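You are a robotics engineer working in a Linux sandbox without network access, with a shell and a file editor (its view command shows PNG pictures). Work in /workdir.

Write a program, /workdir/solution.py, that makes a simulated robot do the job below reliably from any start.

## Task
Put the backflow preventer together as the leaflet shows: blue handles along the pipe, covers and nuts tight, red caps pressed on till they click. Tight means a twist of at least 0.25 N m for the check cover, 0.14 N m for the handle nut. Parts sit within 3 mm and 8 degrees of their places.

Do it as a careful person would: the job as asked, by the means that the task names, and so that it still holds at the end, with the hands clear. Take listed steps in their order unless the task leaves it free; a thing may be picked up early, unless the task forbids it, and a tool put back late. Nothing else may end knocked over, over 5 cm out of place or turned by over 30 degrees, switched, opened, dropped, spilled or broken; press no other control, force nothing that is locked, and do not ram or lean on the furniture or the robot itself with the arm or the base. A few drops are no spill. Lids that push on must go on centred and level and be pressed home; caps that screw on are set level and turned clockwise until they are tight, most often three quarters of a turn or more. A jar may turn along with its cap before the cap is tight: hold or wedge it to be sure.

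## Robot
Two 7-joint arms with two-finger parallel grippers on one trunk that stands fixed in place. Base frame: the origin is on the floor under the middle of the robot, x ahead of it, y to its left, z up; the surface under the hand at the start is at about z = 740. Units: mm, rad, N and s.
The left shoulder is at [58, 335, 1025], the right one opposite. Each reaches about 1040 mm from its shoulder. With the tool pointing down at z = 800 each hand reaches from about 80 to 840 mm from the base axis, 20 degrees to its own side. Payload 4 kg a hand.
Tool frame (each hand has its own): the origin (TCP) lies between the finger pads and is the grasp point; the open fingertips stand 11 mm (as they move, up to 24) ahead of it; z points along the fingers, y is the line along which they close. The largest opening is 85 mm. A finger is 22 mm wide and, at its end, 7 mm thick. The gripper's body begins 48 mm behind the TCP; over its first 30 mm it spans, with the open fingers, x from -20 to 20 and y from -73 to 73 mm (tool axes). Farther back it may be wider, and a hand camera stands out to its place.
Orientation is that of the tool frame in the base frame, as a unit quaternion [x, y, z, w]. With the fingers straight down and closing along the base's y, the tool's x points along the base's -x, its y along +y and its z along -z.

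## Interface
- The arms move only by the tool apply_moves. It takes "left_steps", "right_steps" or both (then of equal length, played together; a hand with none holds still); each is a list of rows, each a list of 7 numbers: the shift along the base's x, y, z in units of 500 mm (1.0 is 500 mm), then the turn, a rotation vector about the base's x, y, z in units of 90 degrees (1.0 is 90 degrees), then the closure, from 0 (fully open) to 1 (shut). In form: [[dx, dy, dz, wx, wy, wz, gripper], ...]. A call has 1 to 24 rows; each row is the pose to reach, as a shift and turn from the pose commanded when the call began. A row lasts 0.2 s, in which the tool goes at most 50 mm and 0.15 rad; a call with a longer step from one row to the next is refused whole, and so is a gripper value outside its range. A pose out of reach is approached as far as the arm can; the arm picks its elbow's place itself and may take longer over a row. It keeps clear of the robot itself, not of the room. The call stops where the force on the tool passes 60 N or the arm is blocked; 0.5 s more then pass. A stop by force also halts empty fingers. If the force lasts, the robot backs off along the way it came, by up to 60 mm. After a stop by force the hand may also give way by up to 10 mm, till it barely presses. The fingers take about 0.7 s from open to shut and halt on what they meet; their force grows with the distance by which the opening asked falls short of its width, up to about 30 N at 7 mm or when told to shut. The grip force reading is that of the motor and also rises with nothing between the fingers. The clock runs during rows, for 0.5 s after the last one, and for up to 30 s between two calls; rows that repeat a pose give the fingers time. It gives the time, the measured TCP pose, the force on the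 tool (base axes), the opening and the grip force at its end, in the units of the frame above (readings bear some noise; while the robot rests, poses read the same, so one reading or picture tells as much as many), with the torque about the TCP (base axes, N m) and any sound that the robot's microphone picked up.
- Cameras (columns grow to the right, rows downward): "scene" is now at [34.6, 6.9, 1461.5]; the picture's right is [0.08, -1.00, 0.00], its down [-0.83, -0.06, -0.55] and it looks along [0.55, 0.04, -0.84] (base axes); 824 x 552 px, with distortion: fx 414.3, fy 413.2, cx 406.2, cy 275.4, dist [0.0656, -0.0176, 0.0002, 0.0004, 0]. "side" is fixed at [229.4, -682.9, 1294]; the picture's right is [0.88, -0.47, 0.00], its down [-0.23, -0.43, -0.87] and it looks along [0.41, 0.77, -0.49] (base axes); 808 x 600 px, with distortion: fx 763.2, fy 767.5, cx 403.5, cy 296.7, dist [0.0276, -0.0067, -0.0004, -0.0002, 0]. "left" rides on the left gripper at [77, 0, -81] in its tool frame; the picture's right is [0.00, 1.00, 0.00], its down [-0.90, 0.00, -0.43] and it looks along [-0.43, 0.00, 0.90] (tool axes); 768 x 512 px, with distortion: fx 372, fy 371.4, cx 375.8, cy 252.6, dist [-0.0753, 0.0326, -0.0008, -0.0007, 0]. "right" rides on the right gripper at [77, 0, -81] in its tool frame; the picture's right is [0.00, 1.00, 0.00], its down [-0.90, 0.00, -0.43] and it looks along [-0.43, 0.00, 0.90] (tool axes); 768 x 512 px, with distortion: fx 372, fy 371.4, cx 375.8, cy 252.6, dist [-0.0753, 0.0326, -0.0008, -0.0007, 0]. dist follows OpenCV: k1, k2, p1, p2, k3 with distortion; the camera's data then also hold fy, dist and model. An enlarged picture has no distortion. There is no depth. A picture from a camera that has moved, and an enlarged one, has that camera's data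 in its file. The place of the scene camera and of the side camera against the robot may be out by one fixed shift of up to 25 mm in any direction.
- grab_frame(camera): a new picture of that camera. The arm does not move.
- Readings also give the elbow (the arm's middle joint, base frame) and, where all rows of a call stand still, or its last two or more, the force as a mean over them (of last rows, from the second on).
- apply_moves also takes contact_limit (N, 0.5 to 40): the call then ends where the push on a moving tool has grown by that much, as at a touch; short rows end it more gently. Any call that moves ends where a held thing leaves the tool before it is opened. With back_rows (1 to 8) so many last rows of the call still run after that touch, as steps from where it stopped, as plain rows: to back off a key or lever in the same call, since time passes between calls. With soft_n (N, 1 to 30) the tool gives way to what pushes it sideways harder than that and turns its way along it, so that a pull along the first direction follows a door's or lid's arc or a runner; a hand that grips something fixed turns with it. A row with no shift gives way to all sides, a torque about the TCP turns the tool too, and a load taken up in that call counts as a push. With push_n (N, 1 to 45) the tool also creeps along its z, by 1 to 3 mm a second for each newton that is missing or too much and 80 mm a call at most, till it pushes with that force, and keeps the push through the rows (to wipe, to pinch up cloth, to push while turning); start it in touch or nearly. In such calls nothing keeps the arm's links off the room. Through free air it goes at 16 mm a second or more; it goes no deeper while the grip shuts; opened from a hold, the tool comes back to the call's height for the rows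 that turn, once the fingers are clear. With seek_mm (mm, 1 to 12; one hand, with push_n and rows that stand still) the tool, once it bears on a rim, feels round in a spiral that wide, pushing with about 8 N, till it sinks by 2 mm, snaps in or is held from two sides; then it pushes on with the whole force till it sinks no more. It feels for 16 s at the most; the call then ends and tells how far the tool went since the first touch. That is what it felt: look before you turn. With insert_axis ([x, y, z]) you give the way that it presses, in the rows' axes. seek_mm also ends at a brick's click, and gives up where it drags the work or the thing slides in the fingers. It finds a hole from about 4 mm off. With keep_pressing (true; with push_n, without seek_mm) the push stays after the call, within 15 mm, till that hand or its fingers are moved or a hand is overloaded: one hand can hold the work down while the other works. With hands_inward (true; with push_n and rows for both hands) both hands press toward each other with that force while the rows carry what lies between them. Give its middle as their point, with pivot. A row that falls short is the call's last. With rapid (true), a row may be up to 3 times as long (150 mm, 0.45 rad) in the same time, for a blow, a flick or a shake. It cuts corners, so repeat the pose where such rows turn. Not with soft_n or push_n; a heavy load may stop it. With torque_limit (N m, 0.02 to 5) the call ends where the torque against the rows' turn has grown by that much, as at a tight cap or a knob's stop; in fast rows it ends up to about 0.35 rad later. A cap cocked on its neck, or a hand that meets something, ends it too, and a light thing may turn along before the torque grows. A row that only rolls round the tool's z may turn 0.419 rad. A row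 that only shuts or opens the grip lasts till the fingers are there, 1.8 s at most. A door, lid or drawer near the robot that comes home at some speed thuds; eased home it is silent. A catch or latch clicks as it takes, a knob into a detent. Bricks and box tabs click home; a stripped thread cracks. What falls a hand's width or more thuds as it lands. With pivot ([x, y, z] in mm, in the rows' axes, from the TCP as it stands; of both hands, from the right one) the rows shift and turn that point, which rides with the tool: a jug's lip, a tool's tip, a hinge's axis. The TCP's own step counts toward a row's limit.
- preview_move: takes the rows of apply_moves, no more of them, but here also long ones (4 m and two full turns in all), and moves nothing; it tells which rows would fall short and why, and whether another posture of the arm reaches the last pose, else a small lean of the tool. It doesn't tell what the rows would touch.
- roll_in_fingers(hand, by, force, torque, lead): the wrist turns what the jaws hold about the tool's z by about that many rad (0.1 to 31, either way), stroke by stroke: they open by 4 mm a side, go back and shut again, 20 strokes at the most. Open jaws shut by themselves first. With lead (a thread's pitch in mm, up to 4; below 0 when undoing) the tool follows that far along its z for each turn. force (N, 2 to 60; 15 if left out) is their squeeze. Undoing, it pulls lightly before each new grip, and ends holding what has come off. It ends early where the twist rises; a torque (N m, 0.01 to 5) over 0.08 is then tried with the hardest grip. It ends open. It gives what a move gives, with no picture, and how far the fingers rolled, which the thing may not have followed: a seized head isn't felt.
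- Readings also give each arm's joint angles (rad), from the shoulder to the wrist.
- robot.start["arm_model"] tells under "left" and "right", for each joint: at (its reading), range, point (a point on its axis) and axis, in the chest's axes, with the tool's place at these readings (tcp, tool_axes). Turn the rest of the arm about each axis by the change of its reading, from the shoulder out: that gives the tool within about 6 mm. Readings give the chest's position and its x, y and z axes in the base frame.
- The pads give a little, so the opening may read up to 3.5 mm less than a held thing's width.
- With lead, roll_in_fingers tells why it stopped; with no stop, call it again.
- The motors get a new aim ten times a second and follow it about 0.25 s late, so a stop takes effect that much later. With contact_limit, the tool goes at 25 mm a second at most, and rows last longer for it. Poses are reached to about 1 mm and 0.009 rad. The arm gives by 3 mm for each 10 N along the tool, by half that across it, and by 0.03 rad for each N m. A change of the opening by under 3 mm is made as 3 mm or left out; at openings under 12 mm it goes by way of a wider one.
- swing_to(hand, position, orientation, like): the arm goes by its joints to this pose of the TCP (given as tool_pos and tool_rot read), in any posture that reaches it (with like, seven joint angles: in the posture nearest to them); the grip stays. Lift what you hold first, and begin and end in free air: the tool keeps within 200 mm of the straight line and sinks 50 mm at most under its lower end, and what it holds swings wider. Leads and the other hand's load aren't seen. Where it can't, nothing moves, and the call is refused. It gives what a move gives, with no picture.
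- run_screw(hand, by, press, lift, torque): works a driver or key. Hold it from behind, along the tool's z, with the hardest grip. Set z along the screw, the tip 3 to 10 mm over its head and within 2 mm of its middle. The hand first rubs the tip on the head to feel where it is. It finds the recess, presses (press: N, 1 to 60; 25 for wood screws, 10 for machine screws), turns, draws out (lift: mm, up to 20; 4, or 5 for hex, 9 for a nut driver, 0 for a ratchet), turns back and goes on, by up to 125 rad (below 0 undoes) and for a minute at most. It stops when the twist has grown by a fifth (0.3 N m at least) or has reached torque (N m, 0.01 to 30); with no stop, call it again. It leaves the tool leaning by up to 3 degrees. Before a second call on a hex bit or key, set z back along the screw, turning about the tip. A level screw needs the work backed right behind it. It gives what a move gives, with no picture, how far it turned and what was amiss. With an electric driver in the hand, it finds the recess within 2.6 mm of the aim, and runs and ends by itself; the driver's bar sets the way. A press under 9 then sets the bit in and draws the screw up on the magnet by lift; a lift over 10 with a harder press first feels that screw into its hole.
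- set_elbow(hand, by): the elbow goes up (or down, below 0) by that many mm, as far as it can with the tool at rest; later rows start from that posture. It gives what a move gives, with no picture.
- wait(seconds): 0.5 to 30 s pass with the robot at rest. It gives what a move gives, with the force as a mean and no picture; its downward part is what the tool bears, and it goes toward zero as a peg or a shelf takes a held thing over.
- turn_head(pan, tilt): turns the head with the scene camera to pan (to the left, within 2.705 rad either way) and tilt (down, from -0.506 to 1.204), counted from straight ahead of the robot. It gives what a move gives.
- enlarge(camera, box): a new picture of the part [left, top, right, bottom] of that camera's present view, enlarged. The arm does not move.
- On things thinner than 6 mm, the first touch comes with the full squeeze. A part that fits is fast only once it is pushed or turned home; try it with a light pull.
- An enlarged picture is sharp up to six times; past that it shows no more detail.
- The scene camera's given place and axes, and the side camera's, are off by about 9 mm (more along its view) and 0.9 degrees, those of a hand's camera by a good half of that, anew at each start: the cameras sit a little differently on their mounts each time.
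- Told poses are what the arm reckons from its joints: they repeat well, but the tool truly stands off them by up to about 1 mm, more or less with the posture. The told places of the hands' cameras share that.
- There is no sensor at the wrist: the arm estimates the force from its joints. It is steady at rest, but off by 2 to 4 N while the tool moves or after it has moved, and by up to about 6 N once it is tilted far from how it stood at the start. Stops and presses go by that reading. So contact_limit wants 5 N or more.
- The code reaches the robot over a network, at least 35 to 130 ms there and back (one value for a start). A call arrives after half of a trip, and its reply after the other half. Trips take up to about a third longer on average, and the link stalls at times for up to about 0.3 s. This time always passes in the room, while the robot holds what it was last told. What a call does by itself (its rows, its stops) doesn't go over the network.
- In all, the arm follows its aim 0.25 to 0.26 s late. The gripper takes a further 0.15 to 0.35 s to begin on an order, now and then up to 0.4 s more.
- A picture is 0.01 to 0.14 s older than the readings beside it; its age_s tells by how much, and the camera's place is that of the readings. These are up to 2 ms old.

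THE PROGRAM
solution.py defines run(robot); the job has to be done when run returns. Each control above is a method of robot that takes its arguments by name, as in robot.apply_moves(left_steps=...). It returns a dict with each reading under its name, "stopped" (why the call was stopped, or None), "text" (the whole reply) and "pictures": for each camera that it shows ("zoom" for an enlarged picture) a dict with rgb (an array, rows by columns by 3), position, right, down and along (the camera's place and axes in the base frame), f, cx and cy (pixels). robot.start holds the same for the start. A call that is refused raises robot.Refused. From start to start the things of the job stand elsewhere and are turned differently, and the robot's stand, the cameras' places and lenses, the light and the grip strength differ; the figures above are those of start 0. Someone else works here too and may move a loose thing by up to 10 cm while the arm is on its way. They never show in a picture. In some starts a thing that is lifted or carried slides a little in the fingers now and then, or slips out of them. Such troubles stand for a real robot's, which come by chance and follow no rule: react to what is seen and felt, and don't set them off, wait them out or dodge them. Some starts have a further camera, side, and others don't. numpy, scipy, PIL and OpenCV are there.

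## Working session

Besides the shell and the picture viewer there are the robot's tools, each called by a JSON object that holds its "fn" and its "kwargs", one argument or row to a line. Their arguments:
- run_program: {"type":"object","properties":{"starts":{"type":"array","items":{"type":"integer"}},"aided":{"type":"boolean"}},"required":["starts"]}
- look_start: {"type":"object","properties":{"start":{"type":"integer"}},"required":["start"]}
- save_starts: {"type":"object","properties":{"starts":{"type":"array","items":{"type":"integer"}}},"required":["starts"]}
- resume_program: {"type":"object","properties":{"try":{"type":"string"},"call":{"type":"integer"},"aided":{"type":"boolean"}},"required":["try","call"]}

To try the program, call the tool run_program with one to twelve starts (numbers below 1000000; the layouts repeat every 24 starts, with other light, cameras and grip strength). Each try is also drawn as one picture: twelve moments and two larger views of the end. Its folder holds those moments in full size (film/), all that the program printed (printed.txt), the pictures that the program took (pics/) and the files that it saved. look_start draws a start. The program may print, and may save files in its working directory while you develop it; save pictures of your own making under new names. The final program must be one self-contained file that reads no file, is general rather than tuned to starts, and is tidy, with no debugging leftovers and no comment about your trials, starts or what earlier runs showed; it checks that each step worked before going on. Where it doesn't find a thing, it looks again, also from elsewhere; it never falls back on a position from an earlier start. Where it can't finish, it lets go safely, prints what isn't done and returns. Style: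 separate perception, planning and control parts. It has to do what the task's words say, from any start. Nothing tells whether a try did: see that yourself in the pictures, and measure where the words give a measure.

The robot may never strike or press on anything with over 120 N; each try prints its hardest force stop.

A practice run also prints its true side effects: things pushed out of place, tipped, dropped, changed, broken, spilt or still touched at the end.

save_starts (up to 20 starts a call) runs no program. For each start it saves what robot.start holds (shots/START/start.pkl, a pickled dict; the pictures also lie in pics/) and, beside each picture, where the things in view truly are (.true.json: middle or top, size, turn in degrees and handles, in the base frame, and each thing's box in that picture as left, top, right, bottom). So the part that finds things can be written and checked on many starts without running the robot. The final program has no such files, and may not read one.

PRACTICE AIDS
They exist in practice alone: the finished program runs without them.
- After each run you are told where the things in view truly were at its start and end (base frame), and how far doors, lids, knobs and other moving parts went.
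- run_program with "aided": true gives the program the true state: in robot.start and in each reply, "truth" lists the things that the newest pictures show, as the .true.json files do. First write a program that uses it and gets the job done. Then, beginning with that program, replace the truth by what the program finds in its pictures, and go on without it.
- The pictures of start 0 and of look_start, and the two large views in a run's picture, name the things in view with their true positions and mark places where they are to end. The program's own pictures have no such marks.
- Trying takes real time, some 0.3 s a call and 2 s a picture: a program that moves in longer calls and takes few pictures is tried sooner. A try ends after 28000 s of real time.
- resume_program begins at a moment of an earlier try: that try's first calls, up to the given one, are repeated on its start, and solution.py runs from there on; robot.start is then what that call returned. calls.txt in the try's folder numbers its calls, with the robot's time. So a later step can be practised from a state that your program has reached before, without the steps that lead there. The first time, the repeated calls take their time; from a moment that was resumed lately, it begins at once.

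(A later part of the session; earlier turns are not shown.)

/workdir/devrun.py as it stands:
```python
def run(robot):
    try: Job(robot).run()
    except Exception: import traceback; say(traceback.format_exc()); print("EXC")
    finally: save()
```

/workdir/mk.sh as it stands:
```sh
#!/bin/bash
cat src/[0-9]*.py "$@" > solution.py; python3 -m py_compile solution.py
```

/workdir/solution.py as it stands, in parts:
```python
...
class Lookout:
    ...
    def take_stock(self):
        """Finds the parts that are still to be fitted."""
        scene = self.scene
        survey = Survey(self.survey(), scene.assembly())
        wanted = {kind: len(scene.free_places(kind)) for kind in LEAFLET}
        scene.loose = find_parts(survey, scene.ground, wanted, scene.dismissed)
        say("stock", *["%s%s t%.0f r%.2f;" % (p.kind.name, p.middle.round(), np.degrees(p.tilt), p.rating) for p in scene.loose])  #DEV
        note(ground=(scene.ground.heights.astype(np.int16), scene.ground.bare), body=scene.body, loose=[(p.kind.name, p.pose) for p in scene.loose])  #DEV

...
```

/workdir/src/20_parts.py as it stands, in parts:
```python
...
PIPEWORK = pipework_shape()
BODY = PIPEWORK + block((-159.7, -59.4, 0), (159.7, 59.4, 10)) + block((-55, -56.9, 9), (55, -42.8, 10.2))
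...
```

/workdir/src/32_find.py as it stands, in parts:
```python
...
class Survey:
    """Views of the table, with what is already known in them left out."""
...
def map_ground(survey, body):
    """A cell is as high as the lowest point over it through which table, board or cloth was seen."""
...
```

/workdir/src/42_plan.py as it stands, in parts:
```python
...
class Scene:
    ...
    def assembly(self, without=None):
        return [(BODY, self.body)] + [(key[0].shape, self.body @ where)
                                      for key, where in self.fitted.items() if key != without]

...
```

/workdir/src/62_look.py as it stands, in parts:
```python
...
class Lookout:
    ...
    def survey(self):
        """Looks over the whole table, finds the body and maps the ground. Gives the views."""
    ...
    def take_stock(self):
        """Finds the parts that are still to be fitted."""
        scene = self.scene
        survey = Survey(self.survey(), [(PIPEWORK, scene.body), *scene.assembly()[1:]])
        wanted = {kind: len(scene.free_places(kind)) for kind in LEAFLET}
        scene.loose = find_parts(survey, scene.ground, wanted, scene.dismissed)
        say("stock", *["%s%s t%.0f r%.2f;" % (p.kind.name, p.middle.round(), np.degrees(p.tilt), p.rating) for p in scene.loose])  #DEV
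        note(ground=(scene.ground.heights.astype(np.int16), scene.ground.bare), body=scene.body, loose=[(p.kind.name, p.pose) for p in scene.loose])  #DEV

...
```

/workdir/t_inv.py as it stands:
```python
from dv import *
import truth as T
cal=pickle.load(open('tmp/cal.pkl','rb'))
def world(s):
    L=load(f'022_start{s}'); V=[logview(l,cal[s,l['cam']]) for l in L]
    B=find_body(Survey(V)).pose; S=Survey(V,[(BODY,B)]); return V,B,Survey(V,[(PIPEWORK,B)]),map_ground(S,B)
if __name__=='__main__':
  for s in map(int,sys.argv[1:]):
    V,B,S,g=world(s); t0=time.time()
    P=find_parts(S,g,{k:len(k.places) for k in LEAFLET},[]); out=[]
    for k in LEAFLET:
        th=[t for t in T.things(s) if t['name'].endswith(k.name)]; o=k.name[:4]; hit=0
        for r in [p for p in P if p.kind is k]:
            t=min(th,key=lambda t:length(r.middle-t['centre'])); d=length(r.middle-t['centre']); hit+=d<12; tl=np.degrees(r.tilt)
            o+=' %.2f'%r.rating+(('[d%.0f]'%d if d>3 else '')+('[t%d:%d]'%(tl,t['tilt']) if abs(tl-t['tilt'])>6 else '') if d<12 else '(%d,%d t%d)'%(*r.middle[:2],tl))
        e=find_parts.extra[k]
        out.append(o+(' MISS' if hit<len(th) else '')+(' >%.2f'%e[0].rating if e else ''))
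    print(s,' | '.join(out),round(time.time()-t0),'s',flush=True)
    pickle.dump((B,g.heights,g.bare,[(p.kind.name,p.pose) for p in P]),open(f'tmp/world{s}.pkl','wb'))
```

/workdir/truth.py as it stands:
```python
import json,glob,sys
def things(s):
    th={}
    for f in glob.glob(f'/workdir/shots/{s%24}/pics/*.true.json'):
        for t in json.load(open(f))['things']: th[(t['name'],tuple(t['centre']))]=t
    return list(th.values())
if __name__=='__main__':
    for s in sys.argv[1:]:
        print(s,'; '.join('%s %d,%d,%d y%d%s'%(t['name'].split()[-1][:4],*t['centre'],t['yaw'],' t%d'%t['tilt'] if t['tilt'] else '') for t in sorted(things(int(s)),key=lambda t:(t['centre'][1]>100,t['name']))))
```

```bash
cd /workdir && python3 - <<'EOF'
import re
p='src/62_look.py'; s=open(p).read()
s=s.replace("survey = Survey(self.survey(), [(PIPEWORK, scene.body), *scene.assembly()[1:]])","survey = Survey(self.survey(), scene.assembly())")
open(p,'w').write(s)
p='t_inv.py'; s=open(p).read()
s=s.replace("return V,B,Survey(V,[(PIPEWORK,B)]),map_ground(S,B)","return V,B,Survey(V,[(BODY,B)]),map_ground(S,B)")
open(p,'w').write(s)
EOF
./mk.sh devrun.py; timeout 500 python3 t_inv.py 25 26 28 31
```

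```text
25 cap 0.74 0.72(645,-346 t0) 0.72(716,-286 t0) >0.30 | seat 0.69 0.56 | popp 0.85 0.80 | spri 0.65 0.55 >0.30 | gask 0.58 0.54 | cove 0.80 0.64 | hand 0.89 0.83 | nut 0.52 0.43[t13:0] >0.26 13 s
26 cap 0.78 0.77(715,-217 t0) 0.71(714,-12 t0) | seat 0.75 0.71 | popp 0.89 0.82 | spri 0.71 0.61 >0.31 | gask 0.59 0.50 | cove 0.78 0.73 | hand 0.89 0.86 | nut 0.60[t17:0] 0.43 >0.39 13 s
28 cap 0.85(777,-47 t89) 0.76 0.73(760,-88 t0) | seat 0.65 0.47 | popp 0.93 0.71 >0.28 | spri 0.60[d3] 0.44[t81:90] >0.28 | gask 0.56 0.54 | cove 0.73 0.72 | hand 0.84 0.76[d4][t73:90] | nut 0.55[d3] 0.44 >0.33 13 s
31 cap 0.73(728,-227 t177) 0.73(755,-373 t0) 0.71 | seat 0.63 0.51 | popp 0.84 0.70 | spri 0.59 0.51 >0.30 | gask 0.56 0.52 | cove 0.74 0.66 | hand 0.94 0.90 | nut 0.70[t14:0] 0.44[d11][t15:0] >0.38 13 s
```

{"fn": "run_program", "kwargs": {
  "starts": [28,31,39,33,42,46]
}}

```text
start 28: the program ran to its end; ended at 1016 s after 615 calls; force stops 0; side effects: none; picture: runs/024_start28/film.png
truly, at the start (base frame, mm): backflow preventer middle [635.0, 207.0, 785.0], turned 4.0 degrees; check seat middle [519.0, 423.0, 764.0], turned 44.0 degrees; check poppet middle [457.0, 382.0, 763.0], turned -54.0 degrees; check spring middle [498.0, 317.0, 747.0], turned -5.0 degrees; cover gasket middle [615.0, 380.0, 761.0], turned -90.0 degrees; tee handle middle [674.0, 603.0, 749.0], turned 1.0 degrees; check seat middle [545.0, -100.0, 765.0], turned -90.0 degrees; check poppet middle [530.0, -7.0, 750.0], turned 48.0 degrees; check spring middle [463.0, -142.0, 756.0], turned 121.0 degrees; cover gasket middle [615.0, -100.0, 761.0], turned -90.0 degrees; tee handle middle [682.0, -128.0, 755.0], turned 129.0 degrees; check cover middle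 [625.0, 483.0, 768.0], turned -160.0 degrees; handle nut middle [680.0, 530.0, 760.0], turned -90.0 degrees; test cock cap middle [709.0, 444.0, 757.0], turned -109.0 degrees; check cover middle [598.0, -210.0, 769.0], turned 29.0 degrees; handle nut middle [680.0, -249.0, 761.0], turned -90.0 degrees
truly, at the end (base frame, mm): backflow preventer middle [577.0, 153.0, 785.0], turned 6.0 degrees; check seat middle [619.0, 158.0, 817.0], turned 4.0 degrees; check poppet middle [619.0, 158.0, 825.0], turned -79.0 degrees; check spring middle [412.0, -40.0, 756.0], turned 4.0 degrees; cover gasket middle [615.0, 380.0, 761.0], turned -90.0 degrees; tee handle middle [674.0, 603.0, 749.0], turned 1.0 degrees; check seat middle [535.0, 149.0, 817.0], turned -69.0 degrees; check poppet middle [536.0, 149.0, 825.0], turned -58.0 degrees; check spring middle [463.0, -142.0, 756.0], turned 121.0 degrees; cover gasket middle [615.0, -100.0, 761.0], turned -90.0 degrees; tee handle middle [450.0, 139.0, 814.0], turned -174.0 degrees; check cover middle [625.0, 483.0, 768.0], turned -160.0 degrees; handle nut middle [680.0, 530.0, 760.0], turned -90.0 degrees; test cock cap middle [667.0, 123.0, 804.0], turned -135.0 degrees; check cover middle [598.0, -210.0, 769.0], turned 29.0 degrees; handle nut middle [473.0, 100.0, 753.0], turned -43.0 degrees
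tback at the gaskets: a pose was out of reach
Setback at the gaskets: a pose was out of reach
Setback at the gaskets: a pose was out of reach
Setback at the gaskets: a pose was out of reach
Setback at the covers: a pose was out of reach
Setback at the covers: a pose was out of reach
Setback at the covers: a pose was out of reach
Setback at the covers: a pose was out of reach
Setback at the covers: a pose was out of reach
Setback at the covers: a pose was out of reach
Setback at the covers: a pose was out of reach
Setback at the covers: a pose was out of reach
Setback at the covers: a pose was out of reach
Setback at the covers: a pose was out of reach
Setback at the covers: a pose was out of reach
Setback at the covers: a pose was out of reach
Setback at the covers: a pose was out of reach
Setback at the covers: a pose was out of reach
Setback at the covers: a pose was out of reach
Setback at the covers: a pose was out of reach
Setback at the handles: a pose was out of reach
Setback at the handles: a pose was out of reach
Setback at the handles: a pose was out of reach
Setback at the handles: a pose was out of reach
Setback at the handles: a pose was out of reach
Setback at the handles: a pose was out of reach
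Setback at the handles: a pose was out of reach
Setback at the handles: a pose was out of reach
Setback at the handles: a pose was out of reach
Setback at the handles: a pose was out of reach
Setback at the handles: a pose was out of reach
Setback at the handles: a pose was out of reach
Setback at the handles: a pose was out of reach
Setback at the handles: a pose was out of reach
Setback at the handles: a pose was out of reach
Setback at the nuts: stopped in row 15 (right hand): the held thing left the tool; the commanded pose is now the measured one
Setback at the nuts: a pose was out of reach
Setback at the nuts: a pose was out of reach
Setback at the nuts: a pose was out of reach
Setback at the nuts: a pose was out of reach
Setback at the nuts: a pose was out of reach
Setback at the nuts: a pose was out of reach
Setback at the nuts: a pose was out of reach
Setback at the nuts: a pose was out of reach
Setback at the nuts: a pose was out of reach
Setback at the nuts: a pose was out of reach
Setback at the nuts: a pose was out of reach
Setback at the nuts: a pose was out of reach
Setback at the nuts: a pose was out of reach
Setback at the nuts: a pose was out of reach
Not fitted: 1 cap(s), 2 spring(s), 2 gasket(s), 2 cover(s), 1 handle(s), 2 nut(s)

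start 31: the program ran to its end; ended at 1067 s after 483 calls; force stops 0; side effects: none; picture: runs/024_start31/film.png
truly, at the start (base frame, mm): backflow preventer middle [628.0, -46.0, 785.0], turned 172.0 degrees; check seat middle [474.0, 261.0, 755.0], turned -180.0 degrees; check poppet middle [448.0, 148.0, 763.0], turned 144.0 degrees; check spring middle [504.0, 199.0, 765.0], turned 148.0 degrees; cover gasket middle [615.0, 180.0, 761.0], turned -90.0 degrees; tee handle middle [646.0, 387.0, 750.0], turned -1.0 degrees; check seat middle [545.0, -300.0, 765.0], turned -90.0 degrees; check poppet middle [545.0, -370.0, 776.0], turned -90.0 degrees; check spring middle [556.0, -424.0, 766.0], turned 46.0 degrees; cover gasket middle [615.0, -300.0, 761.0], turned -90.0 degrees; tee handle middle [751.0, -320.0, 755.0], turned -92.0 degrees; check cover middle [615.0, 286.0, 768.0], turned -17.0 degrees; handle nut middle [680.0, 330.0, 760.0], turned -90.0 degrees; test cock cap middle [711.0, 349.0, 757.0], turned -122.0 degrees; check cover middle [615.0, -375.0, 769.0], turned -90.0 degrees; handle nut middle [680.0, -450.0, 761.0], turned -90.0 degrees
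truly, at the end (base frame, mm): backflow preventer middle [556.0, -70.0, 785.0], turned 172.0 degrees; check seat middle [597.0, -76.0, 817.0], turned 157.0 degrees; check poppet middle [597.0, -77.0, 825.0], turned 138.0 degrees; check spring middle [514.0, -64.0, 818.0], turned 144.0 degrees; cover gasket middle [615.0, 180.0, 761.0], turned -90.0 degrees; tee handle middle [429.0, -52.0, 813.0], turned -3.0 degrees; check seat middle [545.0, -300.0, 765.0], turned -90.0 degrees; check poppet middle [545.0, -370.0, 776.0], turned -90.0 degrees; check spring middle [556.0, -424.0, 766.0], turned 46.0 degrees; cover gasket middle [615.0, -300.0, 761.0], turned -90.0 degrees; tee handle middle [751.0, -320.0, 755.0], turned -92.0 degrees; check cover middle [514.0, -64.0, 834.0], turned -68.0 degrees; handle nut middle [429.0, -52.0, 822.0], turned -91.0 degrees; test cock cap middle [562.0, -31.0, 804.0], turned -161.0 degrees; check cover middle [615.0, -375.0, 769.0], turned -90.0 degrees; handle nut middle [680.0, -450.0, 761.0], turned -90.0 degrees
reach
Setback at the gaskets: a pose was out of reach
Setback at the gaskets: a pose was out of reach
Setback at the gaskets: a pose was out of reach
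Setback at the gaskets: a pose was out of reach
Setback at the gaskets: a pose was out of reach
Setback at the gaskets: a pose was out of reach
Setback at the gaskets: a pose was out of reach
Setback at the covers: a pose was out of reach
Setback at the covers: a pose was out of reach
Setback at the covers: a pose was out of reach
Setback at the covers: a pose was out of reach
Setback at the covers: a pose was out of reach
Setback at the covers: a pose was out of reach
Setback at the covers: a pose was out of reach
Setback at the covers: a pose was out of reach
Setback at the covers: a pose was out of reach
Setback at the covers: a pose was out of reach
Setback at the covers: a pose was out of reach
Setback at the covers: a pose was out of reach
Setback at the covers: a pose was out of reach
Setback at the covers: a pose was out of reach
Setback at the covers: a pose was out of reach
Setback at the handles: a pose was out of reach
Setback at the handles: a pose was out of reach
Setback at the handles: a pose was out of reach
Setback at the handles: a pose was out of reach
Setback at the handles: a pose was out of reach
Setback at the handles: a pose was out of reach
Setback at the handles: a pose was out of reach
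Setback at the handles: a pose was out of reach
Setback at the handles: a pose was out of reach
Setback at the handles: a pose was out of reach
Setback at the handles: a pose was out of reach
Setback at the handles: a pose was out of reach
Setback at the handles: a pose was out of reach
Setback at the handles: a pose was out of reach
Setback at the nuts: a pose was out of reach
Setback at the nuts: a pose was out of reach
Setback at the nuts: a pose was out of reach
Setback at the nuts: a pose was out of reach
Setback at the nuts: a pose was out of reach
Setback at the nuts: a pose was out of reach
Setback at the nuts: a pose was out of reach
Setback at the nuts: a pose was out of reach
Setback at the nuts: a pose was out of reach
Setback at the nuts: a pose was out of reach
Setback at the nuts: a pose was out of reach
Setback at the nuts: a pose was out of reach
Setback at the nuts: a pose was out of reach
Setback at the nuts: a pose was out of reach
Setback at the nuts: a pose was out of reach
Not fitted: 2 cap(s), 1 seat(s), 1 poppet(s), 2 spring(s), 2 gasket(s), 1 cover(s), 1 handle(s), 1 nut(s)

start 39: the program ran to its end; ended at 1903 s after 739 calls; force stops 0; side effects: none; picture: runs/024_start39/film.png
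truly, at the start (base frame, mm): backflow preventer middle [662.0, -14.0, 785.0], turned -2.0 degrees; check seat middle [545.0, 234.0, 755.0], turned 65.0 degrees; check poppet middle [621.0, 304.0, 772.0], turned 90.0 degrees; check spring middle [660.0, 397.0, 765.0], turned -5.0 degrees; cover gasket middle [709.0, 302.0, 761.0], turned -90.0 degrees; tee handle middle [709.0, 452.0, 754.0], turned -90.0 degrees; check seat middle [636.0, -151.0, 762.0], turned 121.0 degrees; check poppet middle [645.0, -270.0, 776.0], turned -90.0 degrees; check spring middle [550.0, -201.0, 756.0], turned -38.0 degrees; cover gasket middle [715.0, -200.0, 761.0], turned -90.0 degrees; tee handle middle [715.0, -350.0, 755.0], turned -90.0 degrees; check cover middle [709.0, 377.0, 768.0], turned -90.0 degrees; handle nut middle [774.0, 452.0, 760.0], turned -90.0 degrees; test cock cap middle [845.0, 491.0, 757.0], turned -174.0 degrees; check cover middle [715.0, -275.0, 769.0], turned -90.0 degrees; handle nut middle [780.0, -350.0, 761.0], turned -90.0 degrees
truly, at the end (base frame, mm): backflow preventer middle [542.0, -48.0, 785.0], turned -3.0 degrees; check seat middle [584.0, -50.0, 817.0], turned 47.0 degrees; check poppet middle [584.0, -50.0, 825.0], turned 57.0 degrees; check spring middle [586.0, -50.0, 830.0], turned -34.0 degrees; cover gasket middle [584.0, -50.0, 825.0], turned -91.0 degrees; tee handle middle [413.0, -42.0, 813.0], turned 178.0 degrees; check seat middle [500.0, -46.0, 817.0], turned 71.0 degrees; check poppet middle [500.0, -46.0, 825.0], turned -61.0 degrees; check spring middle [500.0, -44.0, 830.0], turned -28.0 degrees; cover gasket middle [500.0, -47.0, 825.0], turned -43.0 degrees; tee handle middle [669.0, -54.0, 813.0], turned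 -8.0 degrees; check cover middle [584.0, -50.0, 834.0], turned -132.0 degrees; handle nut middle [669.0, -54.0, 822.0], turned -131.0 degrees; test cock cap middle [540.0, -88.0, 804.0], turned 125.0 degrees; check cover middle [500.0, -46.0, 834.0], turned -71.0 degrees; handle nut middle [414.0, -43.0, 822.0], turned -85.0 degrees
Setback at the nuts: the body is not where it was
A nut does not sit right and has to be taken again.
Setback at the nuts: the nut is not where it was seen
Setback at the nuts: the nut is not where it was seen
The backflow preventer is put together.

start 33: the program ran to its end; ended at 1634 s after 603 calls; force stops 0; side effects: none; picture: runs/024_start33/film.png
truly, at the start (base frame, mm): backflow preventer middle [675.0, 13.0, 785.0], turned 173.0 degrees; check seat middle [541.0, 361.0, 761.0], turned 108.0 degrees; check poppet middle [570.0, 251.0, 772.0], turned -102.0 degrees; check spring middle [452.0, 333.0, 756.0], turned -172.0 degrees; cover gasket middle [675.0, 279.0, 761.0], turned -85.0 degrees; tee handle middle [647.0, 486.0, 753.0], turned 77.0 degrees; check seat middle [596.0, -165.0, 765.0], turned 0.0 degrees; check poppet middle [595.0, -270.0, 776.0], turned -90.0 degrees; check spring middle [460.0, -305.0, 756.0], turned -5.0 degrees; cover gasket middle [665.0, -200.0, 761.0], turned -90.0 degrees; tee handle middle [665.0, -350.0, 755.0], turned -90.0 degrees; check cover middle [663.0, 384.0, 768.0], turned 71.0 degrees; handle nut middle [726.0, 434.0, 760.0], turned -85.0 degrees; test cock cap middle [781.0, 252.0, 757.0], turned 171.0 degrees; check cover middle [665.0, -275.0, 769.0], turned -90.0 degrees; handle nut middle [730.0, -350.0, 761.0], turned -90.0 degrees
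truly, at the end (base frame, mm): backflow preventer middle [561.0, -38.0, 785.0], turned 174.0 degrees; check seat middle [603.0, -42.0, 817.0], turned 71.0 degrees; check poppet middle [603.0, -42.0, 825.0], turned -120.0 degrees; check spring middle [521.0, -33.0, 830.0], turned 157.0 degrees; cover gasket middle [603.0, -42.0, 825.0], turned -61.0 degrees; tee handle middle [434.0, -25.0, 813.0], turned 0.0 degrees; check seat middle [519.0, -34.0, 817.0], turned 23.0 degrees; check poppet middle [520.0, -33.0, 825.0], turned -51.0 degrees; check spring middle [604.0, -41.0, 830.0], turned 29.0 degrees; cover gasket middle [519.0, -34.0, 825.0], turned -51.0 degrees; tee handle middle [688.0, -50.0, 813.0], turned -1.0 degrees; check cover middle [603.0, -42.0, 834.0], turned 44.0 degrees; handle nut middle [434.0, -25.0, 822.0], turned -134.0 degrees; test cock cap middle [565.0, 2.0, 804.0], turned 134.0 degrees; check cover middle [519.0, -34.0, 834.0], turned -61.0 degrees; handle nut middle [688.0, -50.0, 822.0], turned -75.0 degrees
The backflow preventer is put together.

start 42: the program ran to its end; ended at 1852 s after 714 calls; force stops 0; side effects: none; picture: runs/024_start42/film.png
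truly, at the start (base frame, mm): backflow preventer middle [558.0, 93.0, 785.0], turned -168.0 degrees; check seat middle [493.0, 468.0, 761.0], turned -89.0 degrees; check poppet middle [460.0, 410.0, 763.0], turned -5.0 degrees; check spring middle [391.0, 295.0, 756.0], turned -50.0 degrees; cover gasket middle [616.0, 271.0, 761.0], turned -91.0 degrees; tee handle middle [742.0, 495.0, 745.0], turned 152.0 degrees; check seat middle [526.0, -204.0, 765.0], turned 82.0 degrees; check poppet middle [545.0, -270.0, 776.0], turned -90.0 degrees; check spring middle [487.0, -267.0, 756.0], turned -133.0 degrees; cover gasket middle [615.0, -200.0, 761.0], turned -90.0 degrees; tee handle middle [615.0, -350.0, 755.0], turned -90.0 degrees; check cover middle [619.0, 479.0, 767.0], turned 123.0 degrees; handle nut middle [682.0, 420.0, 760.0], turned -90.0 degrees; test cock cap middle [716.0, 300.0, 757.0], turned 33.0 degrees; check cover middle [615.0, -275.0, 769.0], turned -90.0 degrees; handle nut middle [680.0, -350.0, 761.0], turned -90.0 degrees
truly, at the end (base frame, mm): backflow preventer middle [558.0, 93.0, 785.0], turned -168.0 degrees; check seat middle [599.0, 102.0, 817.0], turned 165.0 degrees; check poppet middle [599.0, 101.0, 825.0], turned -35.0 degrees; check spring middle [600.0, 102.0, 830.0], turned -63.0 degrees; cover gasket middle [616.0, 268.0, 761.0], turned -90.0 degrees; tee handle middle [683.0, 120.0, 813.0], turned -168.0 degrees; check seat middle [516.0, 84.0, 817.0], turned 110.0 degrees; check poppet middle [517.0, 84.0, 825.0], turned -63.0 degrees; check spring middle [517.0, 84.0, 830.0], turned -102.0 degrees; cover gasket middle [615.0, -200.0, 761.0], turned -90.0 degrees; tee handle middle [433.0, 66.0, 813.0],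 turned 16.0 degrees; check cover middle [599.0, 102.0, 834.0], turned 72.0 degrees; handle nut middle [683.0, 120.0, 822.0], turned -116.0 degrees; test cock cap middle [634.0, 150.0, 804.0], turned 16.0 degrees; check cover middle [517.0, 84.0, 834.0], turned -48.0 degrees; handle nut middle [433.0, 66.0, 822.0], turned -56.0 degrees
Setback at the caps: the cap has moved
Setback at the caps: the cap is not where it was seen
Setback at the gaskets: the gasket is not in the hand
Setback at the gaskets: there is no way to take the gasket
Setback at the gaskets: there is no way to take the gasket
Setback at the gaskets: there is no way to take the gasket
Setback at the gaskets: there is no way to take the gasket
Setback at the gaskets: there is no way to take the gasket
Setback at the gaskets: there is no way to take the gasket
Setback at the gaskets: there is no way to take the gasket
Setback at the gaskets: there is no way to take the gasket
Setback at the gaskets: there is no way to take the gasket
Setback at the gaskets: there is no way to take the gasket
Setback at the gaskets: there is no way to take the gasket
Setback at the gaskets: there is no way to take the gasket
Setback at the gaskets: there is no way to take the gasket
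Setback at the gaskets: there is no way to take the gasket
Setback at the gaskets: there is no way to take the gasket
Not fitted: 2 gasket(s)

start 46: the program ran to its end; ended at 1873 s after 738 calls; force stops 0; side effects: none; picture: runs/024_start46/film.png
truly, at the start (base frame, mm): backflow preventer middle [649.0, -11.0, 785.0], turned 33.0 degrees; check seat middle [541.0, 357.0, 762.0], turned -17.0 degrees; check poppet middle [498.0, 286.0, 763.0], turned 122.0 degrees; check spring middle [526.0, 428.0, 747.0], turned -92.0 degrees; cover gasket middle [665.0, 230.0, 761.0], turned -90.0 degrees; tee handle middle [711.0, 445.0, 751.0], turned -38.0 degrees; check seat middle [587.0, -252.0, 764.0], turned -132.0 degrees; check poppet middle [570.0, -177.0, 763.0], turned 10.0 degrees; check spring middle [483.0, -225.0, 756.0], turned -147.0 degrees; cover gasket middle [660.0, -238.0, 761.0], turned -91.0 degrees; tee handle middle [775.0, -345.0, 754.0], turned 125.0 degrees; check cover middle [665.0, 305.0, 768.0], turned -90.0 degrees; handle nut middle [730.0, 380.0, 760.0], turned -90.0 degrees; test cock cap middle [732.0, 347.0, 757.0], turned -116.0 degrees; check cover middle [659.0, -313.0, 768.0], turned -91.0 degrees; handle nut middle [722.0, -389.0, 760.0], turned -91.0 degrees
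truly, at the end (base frame, mm): backflow preventer middle [568.0, 24.0, 785.0], turned 33.0 degrees; check seat middle [533.0, 1.0, 817.0], turned -56.0 degrees; check poppet middle [603.0, 48.0, 825.0], turned 94.0 degrees; check spring middle [604.0, 46.0, 830.0], turned 90.0 degrees; cover gasket middle [532.0, 1.0, 825.0], turned -116.0 degrees; tee handle middle [675.0, 94.0, 813.0], turned 34.0 degrees; check seat middle [603.0, 47.0, 817.0], turned -113.0 degrees; check poppet middle [533.0, 0.0, 825.0], turned -29.0 degrees; check spring middle [533.0, 0.0, 830.0], turned -128.0 degrees; cover gasket middle [603.0, 47.0, 825.0], turned -2.0 degrees; tee handle middle [461.0, -47.0, 813.0], turned -141.0 degrees; check cover middle [533.0, 1.0, 834.0], turned -142.0 degrees; handle nut middle [675.0, 94.0, 822.0], turned -141.0 degrees; test cock cap middle [662.0, 38.0, 804.0], turned -137.0 degrees; check cover middle [603.0, 47.0, 834.0], turned 143.0 degrees; handle nut middle [461.0, -47.0, 822.0], turned -66.0 degrees
Setback at the caps: the cap has moved
Setback at the caps: the cap is not where it was seen
Setback at the springs: the fingers did not close on the spring as planned
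Setback at the springs: the spring does not go in
A spring does not sit right and has to be taken again.
Setback at the springs: the spring is not where it was seen
The backflow preventer is put together.
```

```bash
cd /workdir; for s in 28 31; do echo "#### $s"; n=$(grep -n "SETBACK" runs/024_start$s/say.txt | head -1 | cut -d: -f1); sed -n "$((n-25)),$((n+25))p" runs/024_start$s/say.txt | cut -c1-420; done
```

```text
#### 28
correct [ 0.19 -0.05  0.49] [ 0.4   0.09 -0.13]
  .158 262.6  right_s=3 [579.0, 111.1, 841.3] F[-1.6, -0.2, 0.2] T0.1 o16.7/20.2 q[0.0, 1.0, -0.1]
  .159 265.2  contact=6.0 right_s=10 [579.0, 111.5, 825.6] F[-2.9, -1.2, 3.4] T0.08 o16.7/19.6 q[0.0, 0.9, -0.1]
lowered short 0.42 [-0.03  0.45]
  .160 266.6  right_s=2 [579.1, 111.4, 823.5] F[-1.9, 0.0, 1.0] T0.23 o25.2/0.2 q[0.0, 0.9, -0.1]
  .161 268.3  right_s=6 [575.2, 107.9, 852.9] F[-0.8, -0.1, -1.7] T-0.03 o25.2/0.1 q[0.0, 1.0, -0.1]
  .162 269.7  right_s=2 [575.2, 107.9, 852.9] F[-0.8, -0.1, -1.7] T-0.05 o59.9/0.1 q[0.0, 1.0, -0.1]
  at place cap [0.04 0.08 1.91] tilt 0.3 yaw -2 match 0.68 HOME
  .164 271.8  right_s=7 [581.9, 113.4, 848.0] F[-2.2, -1.0, 0.9] T0.01 o0.0/19.3 q[0.0, 1.4, -0.1]
body [-0.09 -0.01  0.01] [-0.2  -0.1  -0.08] z 739.46 match 0.67
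  .166 273.0  right_s=3 [582.0, 113.5, 848.3] F[-2.3, -1.0, 0.8] T0.01 o0.0/18.7 q[0.0, 1.4, -0.1]
  .167 275.5  contact=5 right_s=11 [582.0, 113.5, 836.9] F[-1.1, -1.1, 2.2] T0.18 o0.0/15.1 q[0.0, 1.4, -0.1] stopped in row 10 (right hand): TOUCH
  .168 277.3  push_n=20 insert_=[0, 0, -1] right_s=6 [581.9, 113.5, 835.5] F[-6.3, -6.1, 19.7] T0.05 o0.0/15.5 q[0.0, 1.4, -0.1] heard: snap
cap top 71.94 ['heard: snap']
  .169 279.0  right_s=6 [581.4, 113.2, 857.2] F[-1.0, -0.2, -0.4] T-0.03 o0.0/18.7 q[0.0, 1.4, -0.1]
  .170 280.4  right_s=4 [582.3, 113.3, 870.5] F[-1.0, -0.5, -0.2] T0.07 o0.0/18.7 q[0.0, 1.4, -0.1]
  .171 282.1  right_s=2 [582.2, 113.2, 870.2] F[-1.0, -0.4, -0.1] T0.06 o60.5/0.1 q[0.0, 1.4, -0.1]
  at place cap [-0.12 -0.14  0.36] tilt 0.4 yaw -0 match 0.73 HOME
===== cap right (-86, -40) [778. -49. 747.] 282.1 real 415
  .173 284.6  right_s=9 [729.2, -67.0, 830.4] F[-2.7, 0.3, -0.7] T-0.06 o40.3/0.0 q[0.0, 0.5, 0.0]
  .175 289.9  right_s=23 [773.2, -55.6, 844.5] F[-0.6, -0.2, 1.0] T0.09 o40.3/0.1 q[0.4, 1.4, -2.3]
inspect cap [777.97 -47.54 748.86] moved [-0.04  1.06  2.05] foot 740.4 tilt 90.2 match 0.71 out 0.84
  .177 295.6  right_s=23 [745.3, -47.9, 925.7] F[-2.1, 0.6, 0.1] T0.02 o40.9/0.0 q[0.2, 1.5, 0.3]
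  .178 300.1  right_s=20 [739.9, -34.1, 895.2] F[-0.3, -0.9, 0.6] T0.22 o40.3/0.1 q[0.0, 1.4, 2.3]
inspect cap [778.01 -47.28 748.54] moved [-0.    1.31  1.72] foot 740.1 tilt 90.2 match 0.72 out 0.87
SETBACK cap Setback there is no way to take the cap
  .180 301.8  right_s=2 [739.9, -34.1, 895.2] F[-0.2, -0.7, 0.5] T0.21 o48.8/0.1 q[0.0, 1.4, 2.3]
  .181 303.6  right_s=6 [733.4, -32.4, 924.4] F[-1.0, -0.6, -0.1] T0.1 o48.4/0.1 q[0.0, 1.5, 2.3]
===== cap right (-86, -40) [778. -47. 749.] 303.6 real 439
  .182 305.1  right_s=5 [769.3, -47.2, 846.7] F[-1.4, -1.1, 0.1] T0.06 o40.3/0.1 q[-0.1, 1.3, 2.7]
  .184 309.4  right_s=18 [769.4, -98.7, 832.0] F[-1.6, 1.9, 1.0] T-0.13 o40.3/0.1 q[-0.1, 1.2, 1.4]
inspect cap [778.32 -46.87 748.56] moved [0.31 0.41 0.02] foot 740.0 tilt 88.7 match 0.79 out 0.84
  .186 314.9  right_s=23 [751.8, -70.9, 941.5] F[-1.5, -0.3, -0.7] T-0.09 o40.3/0.0 q[0.3, 1.5, -1.5]
  .187 317.2  right_s=9 [773.9, -54.5, 846.6] F[-1.7, 1.2, 0.2] T0.15 o40.9/0.1 q[0.4, 1.4, -2.3]
inspect cap [778.26 -46.99 748.37] moved [ 0.26  0.29 -0.17] foot 739.9 tilt 89.3 match 0.70 out 0.88
SETBACK cap Setback there is no way to take the cap
  .189 319.1  right_s=2 [774.0, -54.6, 847.0] F[-1.5, 1.1, 0.1] T0.16 o48.8/0.0 q[0.4, 1.4, -2.3]
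  .190 320.9  right_s=6 [764.5, -62.8, 876.1] F[-1.3, 1.2, 0.4] T-0.01 o48.8/0.1 q[0.4, 1.4, -2.3]
===== cap right (-86, -40) [778. -47. 748.] 320.9 real 459
  .191 322.1  right_s=3 [774.0, -54.4, 846.6] F[-1.1, 1.4, 0.5] T-0.04 o40.3/0.1 q[0.4, 1.4, -2.3]
  .193 326.3  right_s=18 [729.0, -29.5, 832.5] F[-3.0, 0.0, -0.4] T0.19 o40.9/0.0 q[0.4, 0.9, -0.9]
inspect cap [777.96 -47.4  748.76] moved [-0.3  -0.41  0.4 ] foot 740.4 tilt 90.0 match 0.71 out 0.84
  .195 332.1  right_s=23 [737.9, -32.6, 888.7] F[-2.3, 0.2, 0.5] T0.09 o40.9/0.0 q[-0.2, 1.3, 1.8]
  .196 333.9  right_s=6 [739.7, -33.0, 897.3] F[-2.1, 0.2, 1.0] T0.0 o40.9/0.1 q[-0.3, 1.4, 2.2]
inspect cap [778.11 -47.19 748.68] moved [-0.15 -0.2   0.31] foot 740.3 tilt 90.1 match 0.74 out 0.86
SETBACK cap Setback there is no way to take the cap
  .198 335.7  right_s=2 [739.7, -32.9, 897.3] F[-2.2, 0.4, 1.0] T0.01 o48.8/0.0 q[-0.3, 1.4, 2.2]
  .199 337.5  right_s=6 [733.0, -31.2, 926.5] F[-2.1, -0.4, 1.0] T0.02 o48.8/0.0 q[-0.3, 1.5, 2.2]
===== cap right (-86, -40) [778. -47. 749.] 337.5 real 476
  .200 339.1  right_s=5 [769.0, -47.6, 846.8] F[-2.9, -0.2, 1.2] T0.11 o40.3/0.1 q[-0.3, 1.3, 2.6]
  .202 343.3  right_s=18 [769.3, -98.4, 832.4] F[-1.3, 1.5, 1.2] T0.04 o40.9/0.1 q[-0.4, 1.2, 1.2]
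#### 31
  at place cap [-0.06  0.25  0.71] tilt 0.3 yaw 1 match 0.70 HOME
===== cap right (-86, -40) [ 729. -226.  747.] 226.5 real 367
  .139 231.1  left_st=18 [399.5, 470.2, 999.5] F[-0.1, 0.2, -0.1] T0.05 o59.9/0.1 q[-0.1, 1.1, 0.4]
  .140 234.7  right_s=15 [716.5, -229.9, 844.4] F[0.5, -1.4, 1.9] T0.08 o40.0/0.0 q[-0.7, 1.4, -0.1]
  .142 240.1  right_s=23 [724.0, -233.5, 845.0] F[-0.8, 0.9, 0.4] T0.16 o40.0/0.1 q[-0.3, 1.1, -2.2]
inspect cap [ 728.88 -226.57  747.68] moved [ 0.28 -0.93  0.46] foot 739.6 tilt 179.8 match 0.76 out 0.81
  .144 245.7  right_s=23 [722.8, -225.9, 845.8] F[0.8, 1.4, -1.3] T-0.04 o40.0/0.1 q[-0.8, 1.2, 0.1]
  .145 249.7  right_s=17 [722.1, -219.9, 845.2] F[0.1, 0.1, -1.4] T0.08 o40.0/0.1 q[-0.9, 1.3, 1.7]
inspect cap [ 728.96 -226.55  747.72] moved [ 0.36 -0.92  0.5 ] foot 739.7 tilt 179.9 match 0.74 out 0.85
plan (150, 8, 2) w 16.8 cost 26.7 lean 30 -> [ 420.  -200.   748.4] cost 28.7 drop 2.9 lean 60
  .147 256.4  right_s=23 [724.8, -237.7, 818.8] F[1.2, 1.2, 0.6] T0.2 o26.9/0.2 q[-0.7, 1.1, -0.5]
  .148 260.1  right_s=16 [726.6, -247.8, 785.2] F[-0.8, 0.8, 0.9] T0.0 o26.9/0.1 q[-0.6, 1.1, -1.6]
last look match 0.77 all 0.75 [-0.   -0.    0.03]
  .150 261.5  right_s=3 [726.8, -248.0, 784.2] F[1.8, 1.0, 0.3] T0.37 o26.9/0.1 q[-0.6, 1.1, -1.6]
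  .151 263.7  contact=6.0 right_s=8 [727.9, -237.0, 767.1] F[1.4, -0.3, -0.4] T0.39 o26.9/0.0 q[-0.6, 1.0, -1.6]
  .152 265.3  right_s=2 [727.9, -237.1, 767.2] F[1.5, -0.4, -0.1] T0.38 o16.8/29.5 q[-0.6, 1.0, -1.6]
  .153 267.9  contact=15 right_s=10 [728.1, -238.0, 792.5] F[1.0, 0.8, -1.8] T0.07 o16.8/29.5 q[-0.6, 1.1, -1.6]
load cap shift [ 0.32 -0.06  0.11] turn [ 0.   0.3 -0. ] match 0.83
  .155 274.3  right_s=19 [409.4, -194.6, 776.4] F[-0.7, 1.1, -0.3] T0.02 o16.8/30.2 q[0.4, -0.7, -0.3]
  .156 276.7  contact=6.0 right_s=9 [410.0, -194.7, 761.4] F[-2.2, 1.2, 1.0] T0.29 o16.8/29.8 q[0.4, -0.7, -0.3]
  .157 278.1  right_s=2 [410.0, -194.6, 761.5] F[-2.1, 1.1, 1.0] T0.29 o24.9/0.1 q[0.4, -0.7, -0.3]
  .158 279.9  right_s=6 [387.2, -181.4, 776.4] F[1.8, 0.4, -1.0] T-0.13 o24.9/0.0 q[0.3, -0.7, -0.2]
===== cap right (86, -40) [ 427. -204.  751.] 279.9 real 432
  .159 284.8  right_s=21 [387.3, -181.4, 780.8] F[-0.9, 1.6, -0.9] T-0.09 o40.0/0.1 q[0.2, -0.9, 2.5]
  .160 287.1  right_s=21 [387.9, -180.9, 782.1] F[-2.1, 0.8, 0.2] T0.16 o40.0/0.1 q[-0.3, -1.3, 3.1] right hand out of reach, approached as far as the arm can: row 6 (row 6: joint 7 at its end (1 is at the shoulder); short by 0.0 mm and 0.157 rad)
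SETBACK cap Setback a pose was out of reach
  .161 288.3  right_s=2 [387.8, -181.0, 782.0] F[-2.1, 0.7, 0.3] T0.14 o47.9/0.0 q[-0.3, -1.3, 3.1]
  .162 290.1  right_s=6 [364.8, -167.9, 797.3] F[-0.3, 0.3, -1.8] T-0.08 o47.9/0.1 q[-0.6, -1.5, 3.1]
===== cap right (86, -40) [ 427. -204.  751.] 290.1 real 442
  .163 291.5  right_s=13 [367.6, -170.9, 825.0] F[-1.3, 2.3, -0.8] T-0.19 o40.0/0.0 q[-1.1, -2.1, 3.1] right hand out of reach, approached as far as the arm can: row 2 (row 2: joint 6, 7 at its end (1 is at the shoulder); short by 5.0 mm and 0.052 rad)
SETBACK cap Setback a pose was out of reach
  .164 292.9  right_s=2 [367.6, -170.9, 825.0] F[-1.3, 2.2, -0.7] T-0.18 o47.9/0.0 q[-1.1, -2.1, 3.1]
  .165 294.7  right_s=6 [346.0, -158.2, 841.0] F[0.0, -0.4, -0.2] T-0.08 o47.9/0.0 q[-1.1, -1.9, 3.1]
===== cap right (86, -40) [ 427. -204.  751.] 294.7 real 446
  .166 295.7  right_s=11 [351.3, -162.9, 841.5] F[-1.1, 1.2, -1.1] T0.0 o40.0/0.1 q[-1.3, -2.1, 3.1] right hand out of reach, approached as far as the arm can: row 1 (row 1: joint 6, 7 at its end (1 is at the shoulder); short by 5.0 mm and 0.052 rad)
SETBACK cap Setback a pose was out of reach
  .167 297.1  right_s=2 [351.2, -162.8, 841.5] F[-1.1, 1.1, -0.9] T0.01 o47.9/0.2 q[-1.3, -2.1, 3.1]
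  .168 298.9  right_s=6 [331.0, -150.7, 859.6] F[2.2, 0.4, -0.2] T-0.34 o47.9/0.1 q[-1.2, -2.0, 3.1]
===== cap right (86, -40) [ 427. -204.  751.] 298.9 real 450
  .169 300.2  right_s=11 [335.6, -154.7, 858.2] F[-1.4, 1.9, -0.4] T-0.04 o40.0/0.0 q[-1.4, -2.0, 3.1] right hand out of reach, approached as far as the arm can: row 1 (row 1: joint 6, 7 at its end (1 is at the shoulder); short by 8.0 mm and 0.052 rad)
SETBACK cap Setback a pose was out of reach
  .170 301.6  right_s=2 [335.6, -154.6, 858.3] F[-1.6, 1.9, -0.4] T0.01 o47.9/0.1 q[-1.4, -2.0, 3.1]
  .171 303.4  right_s=6 [316.2, -143.5, 877.6] F[0.5, -0.7, 0.9] T0.1 o47.9/0.1 q[-1.4, -2.0, 3.1]
===== cap right (86, -40) [ 427. -204.  751.] 303.4 real 455
  .172 304.8  right_s=10 [321.8, -148.4, 875.2] F[-1.6, 0.8, -2.3] T0.29 o40.0/0.1 q[-1.5, -2.1, 3.1] right hand out of reach, approached as far as the arm can: row 1 (row 1: joint 6, 7 at its end (1 is at the shoulder); short by 10.0 mm and 0.052 rad)
SETBACK cap Setback a pose was out of reach
  .173 306.1  right_s=2 [321.8, -148.4, 875.2] F[-1.4, 1.0, -2.4] T0.28 o47.9/0.1 q[-1.5, -2.1, 3.1]
  .174 307.9  right_s=6 [302.9, -137.6, 895.6] F[-1.2, -0.4, -0.5] T-0.03 o47.9/0.0 q[-1.5, -2.0, 3.1]
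===== cap right (86, -40) [ 427. -204.  751.] 307.9 real 459
  .175 309.3  right_s=10 [307.8, -141.7, 893.1] F[-0.1, 2.3, -0.5] T-0.06 o40.0/0.0 q[-1.5, -2.1, 3.1] right hand out of reach, approached as far as the arm can: row 1 (row 1: joint 6, 7 at its end (1 is at the shoulder); short by 15.0 mm and 0.087 rad)
SETBACK cap Setback a pose was out of reach
```

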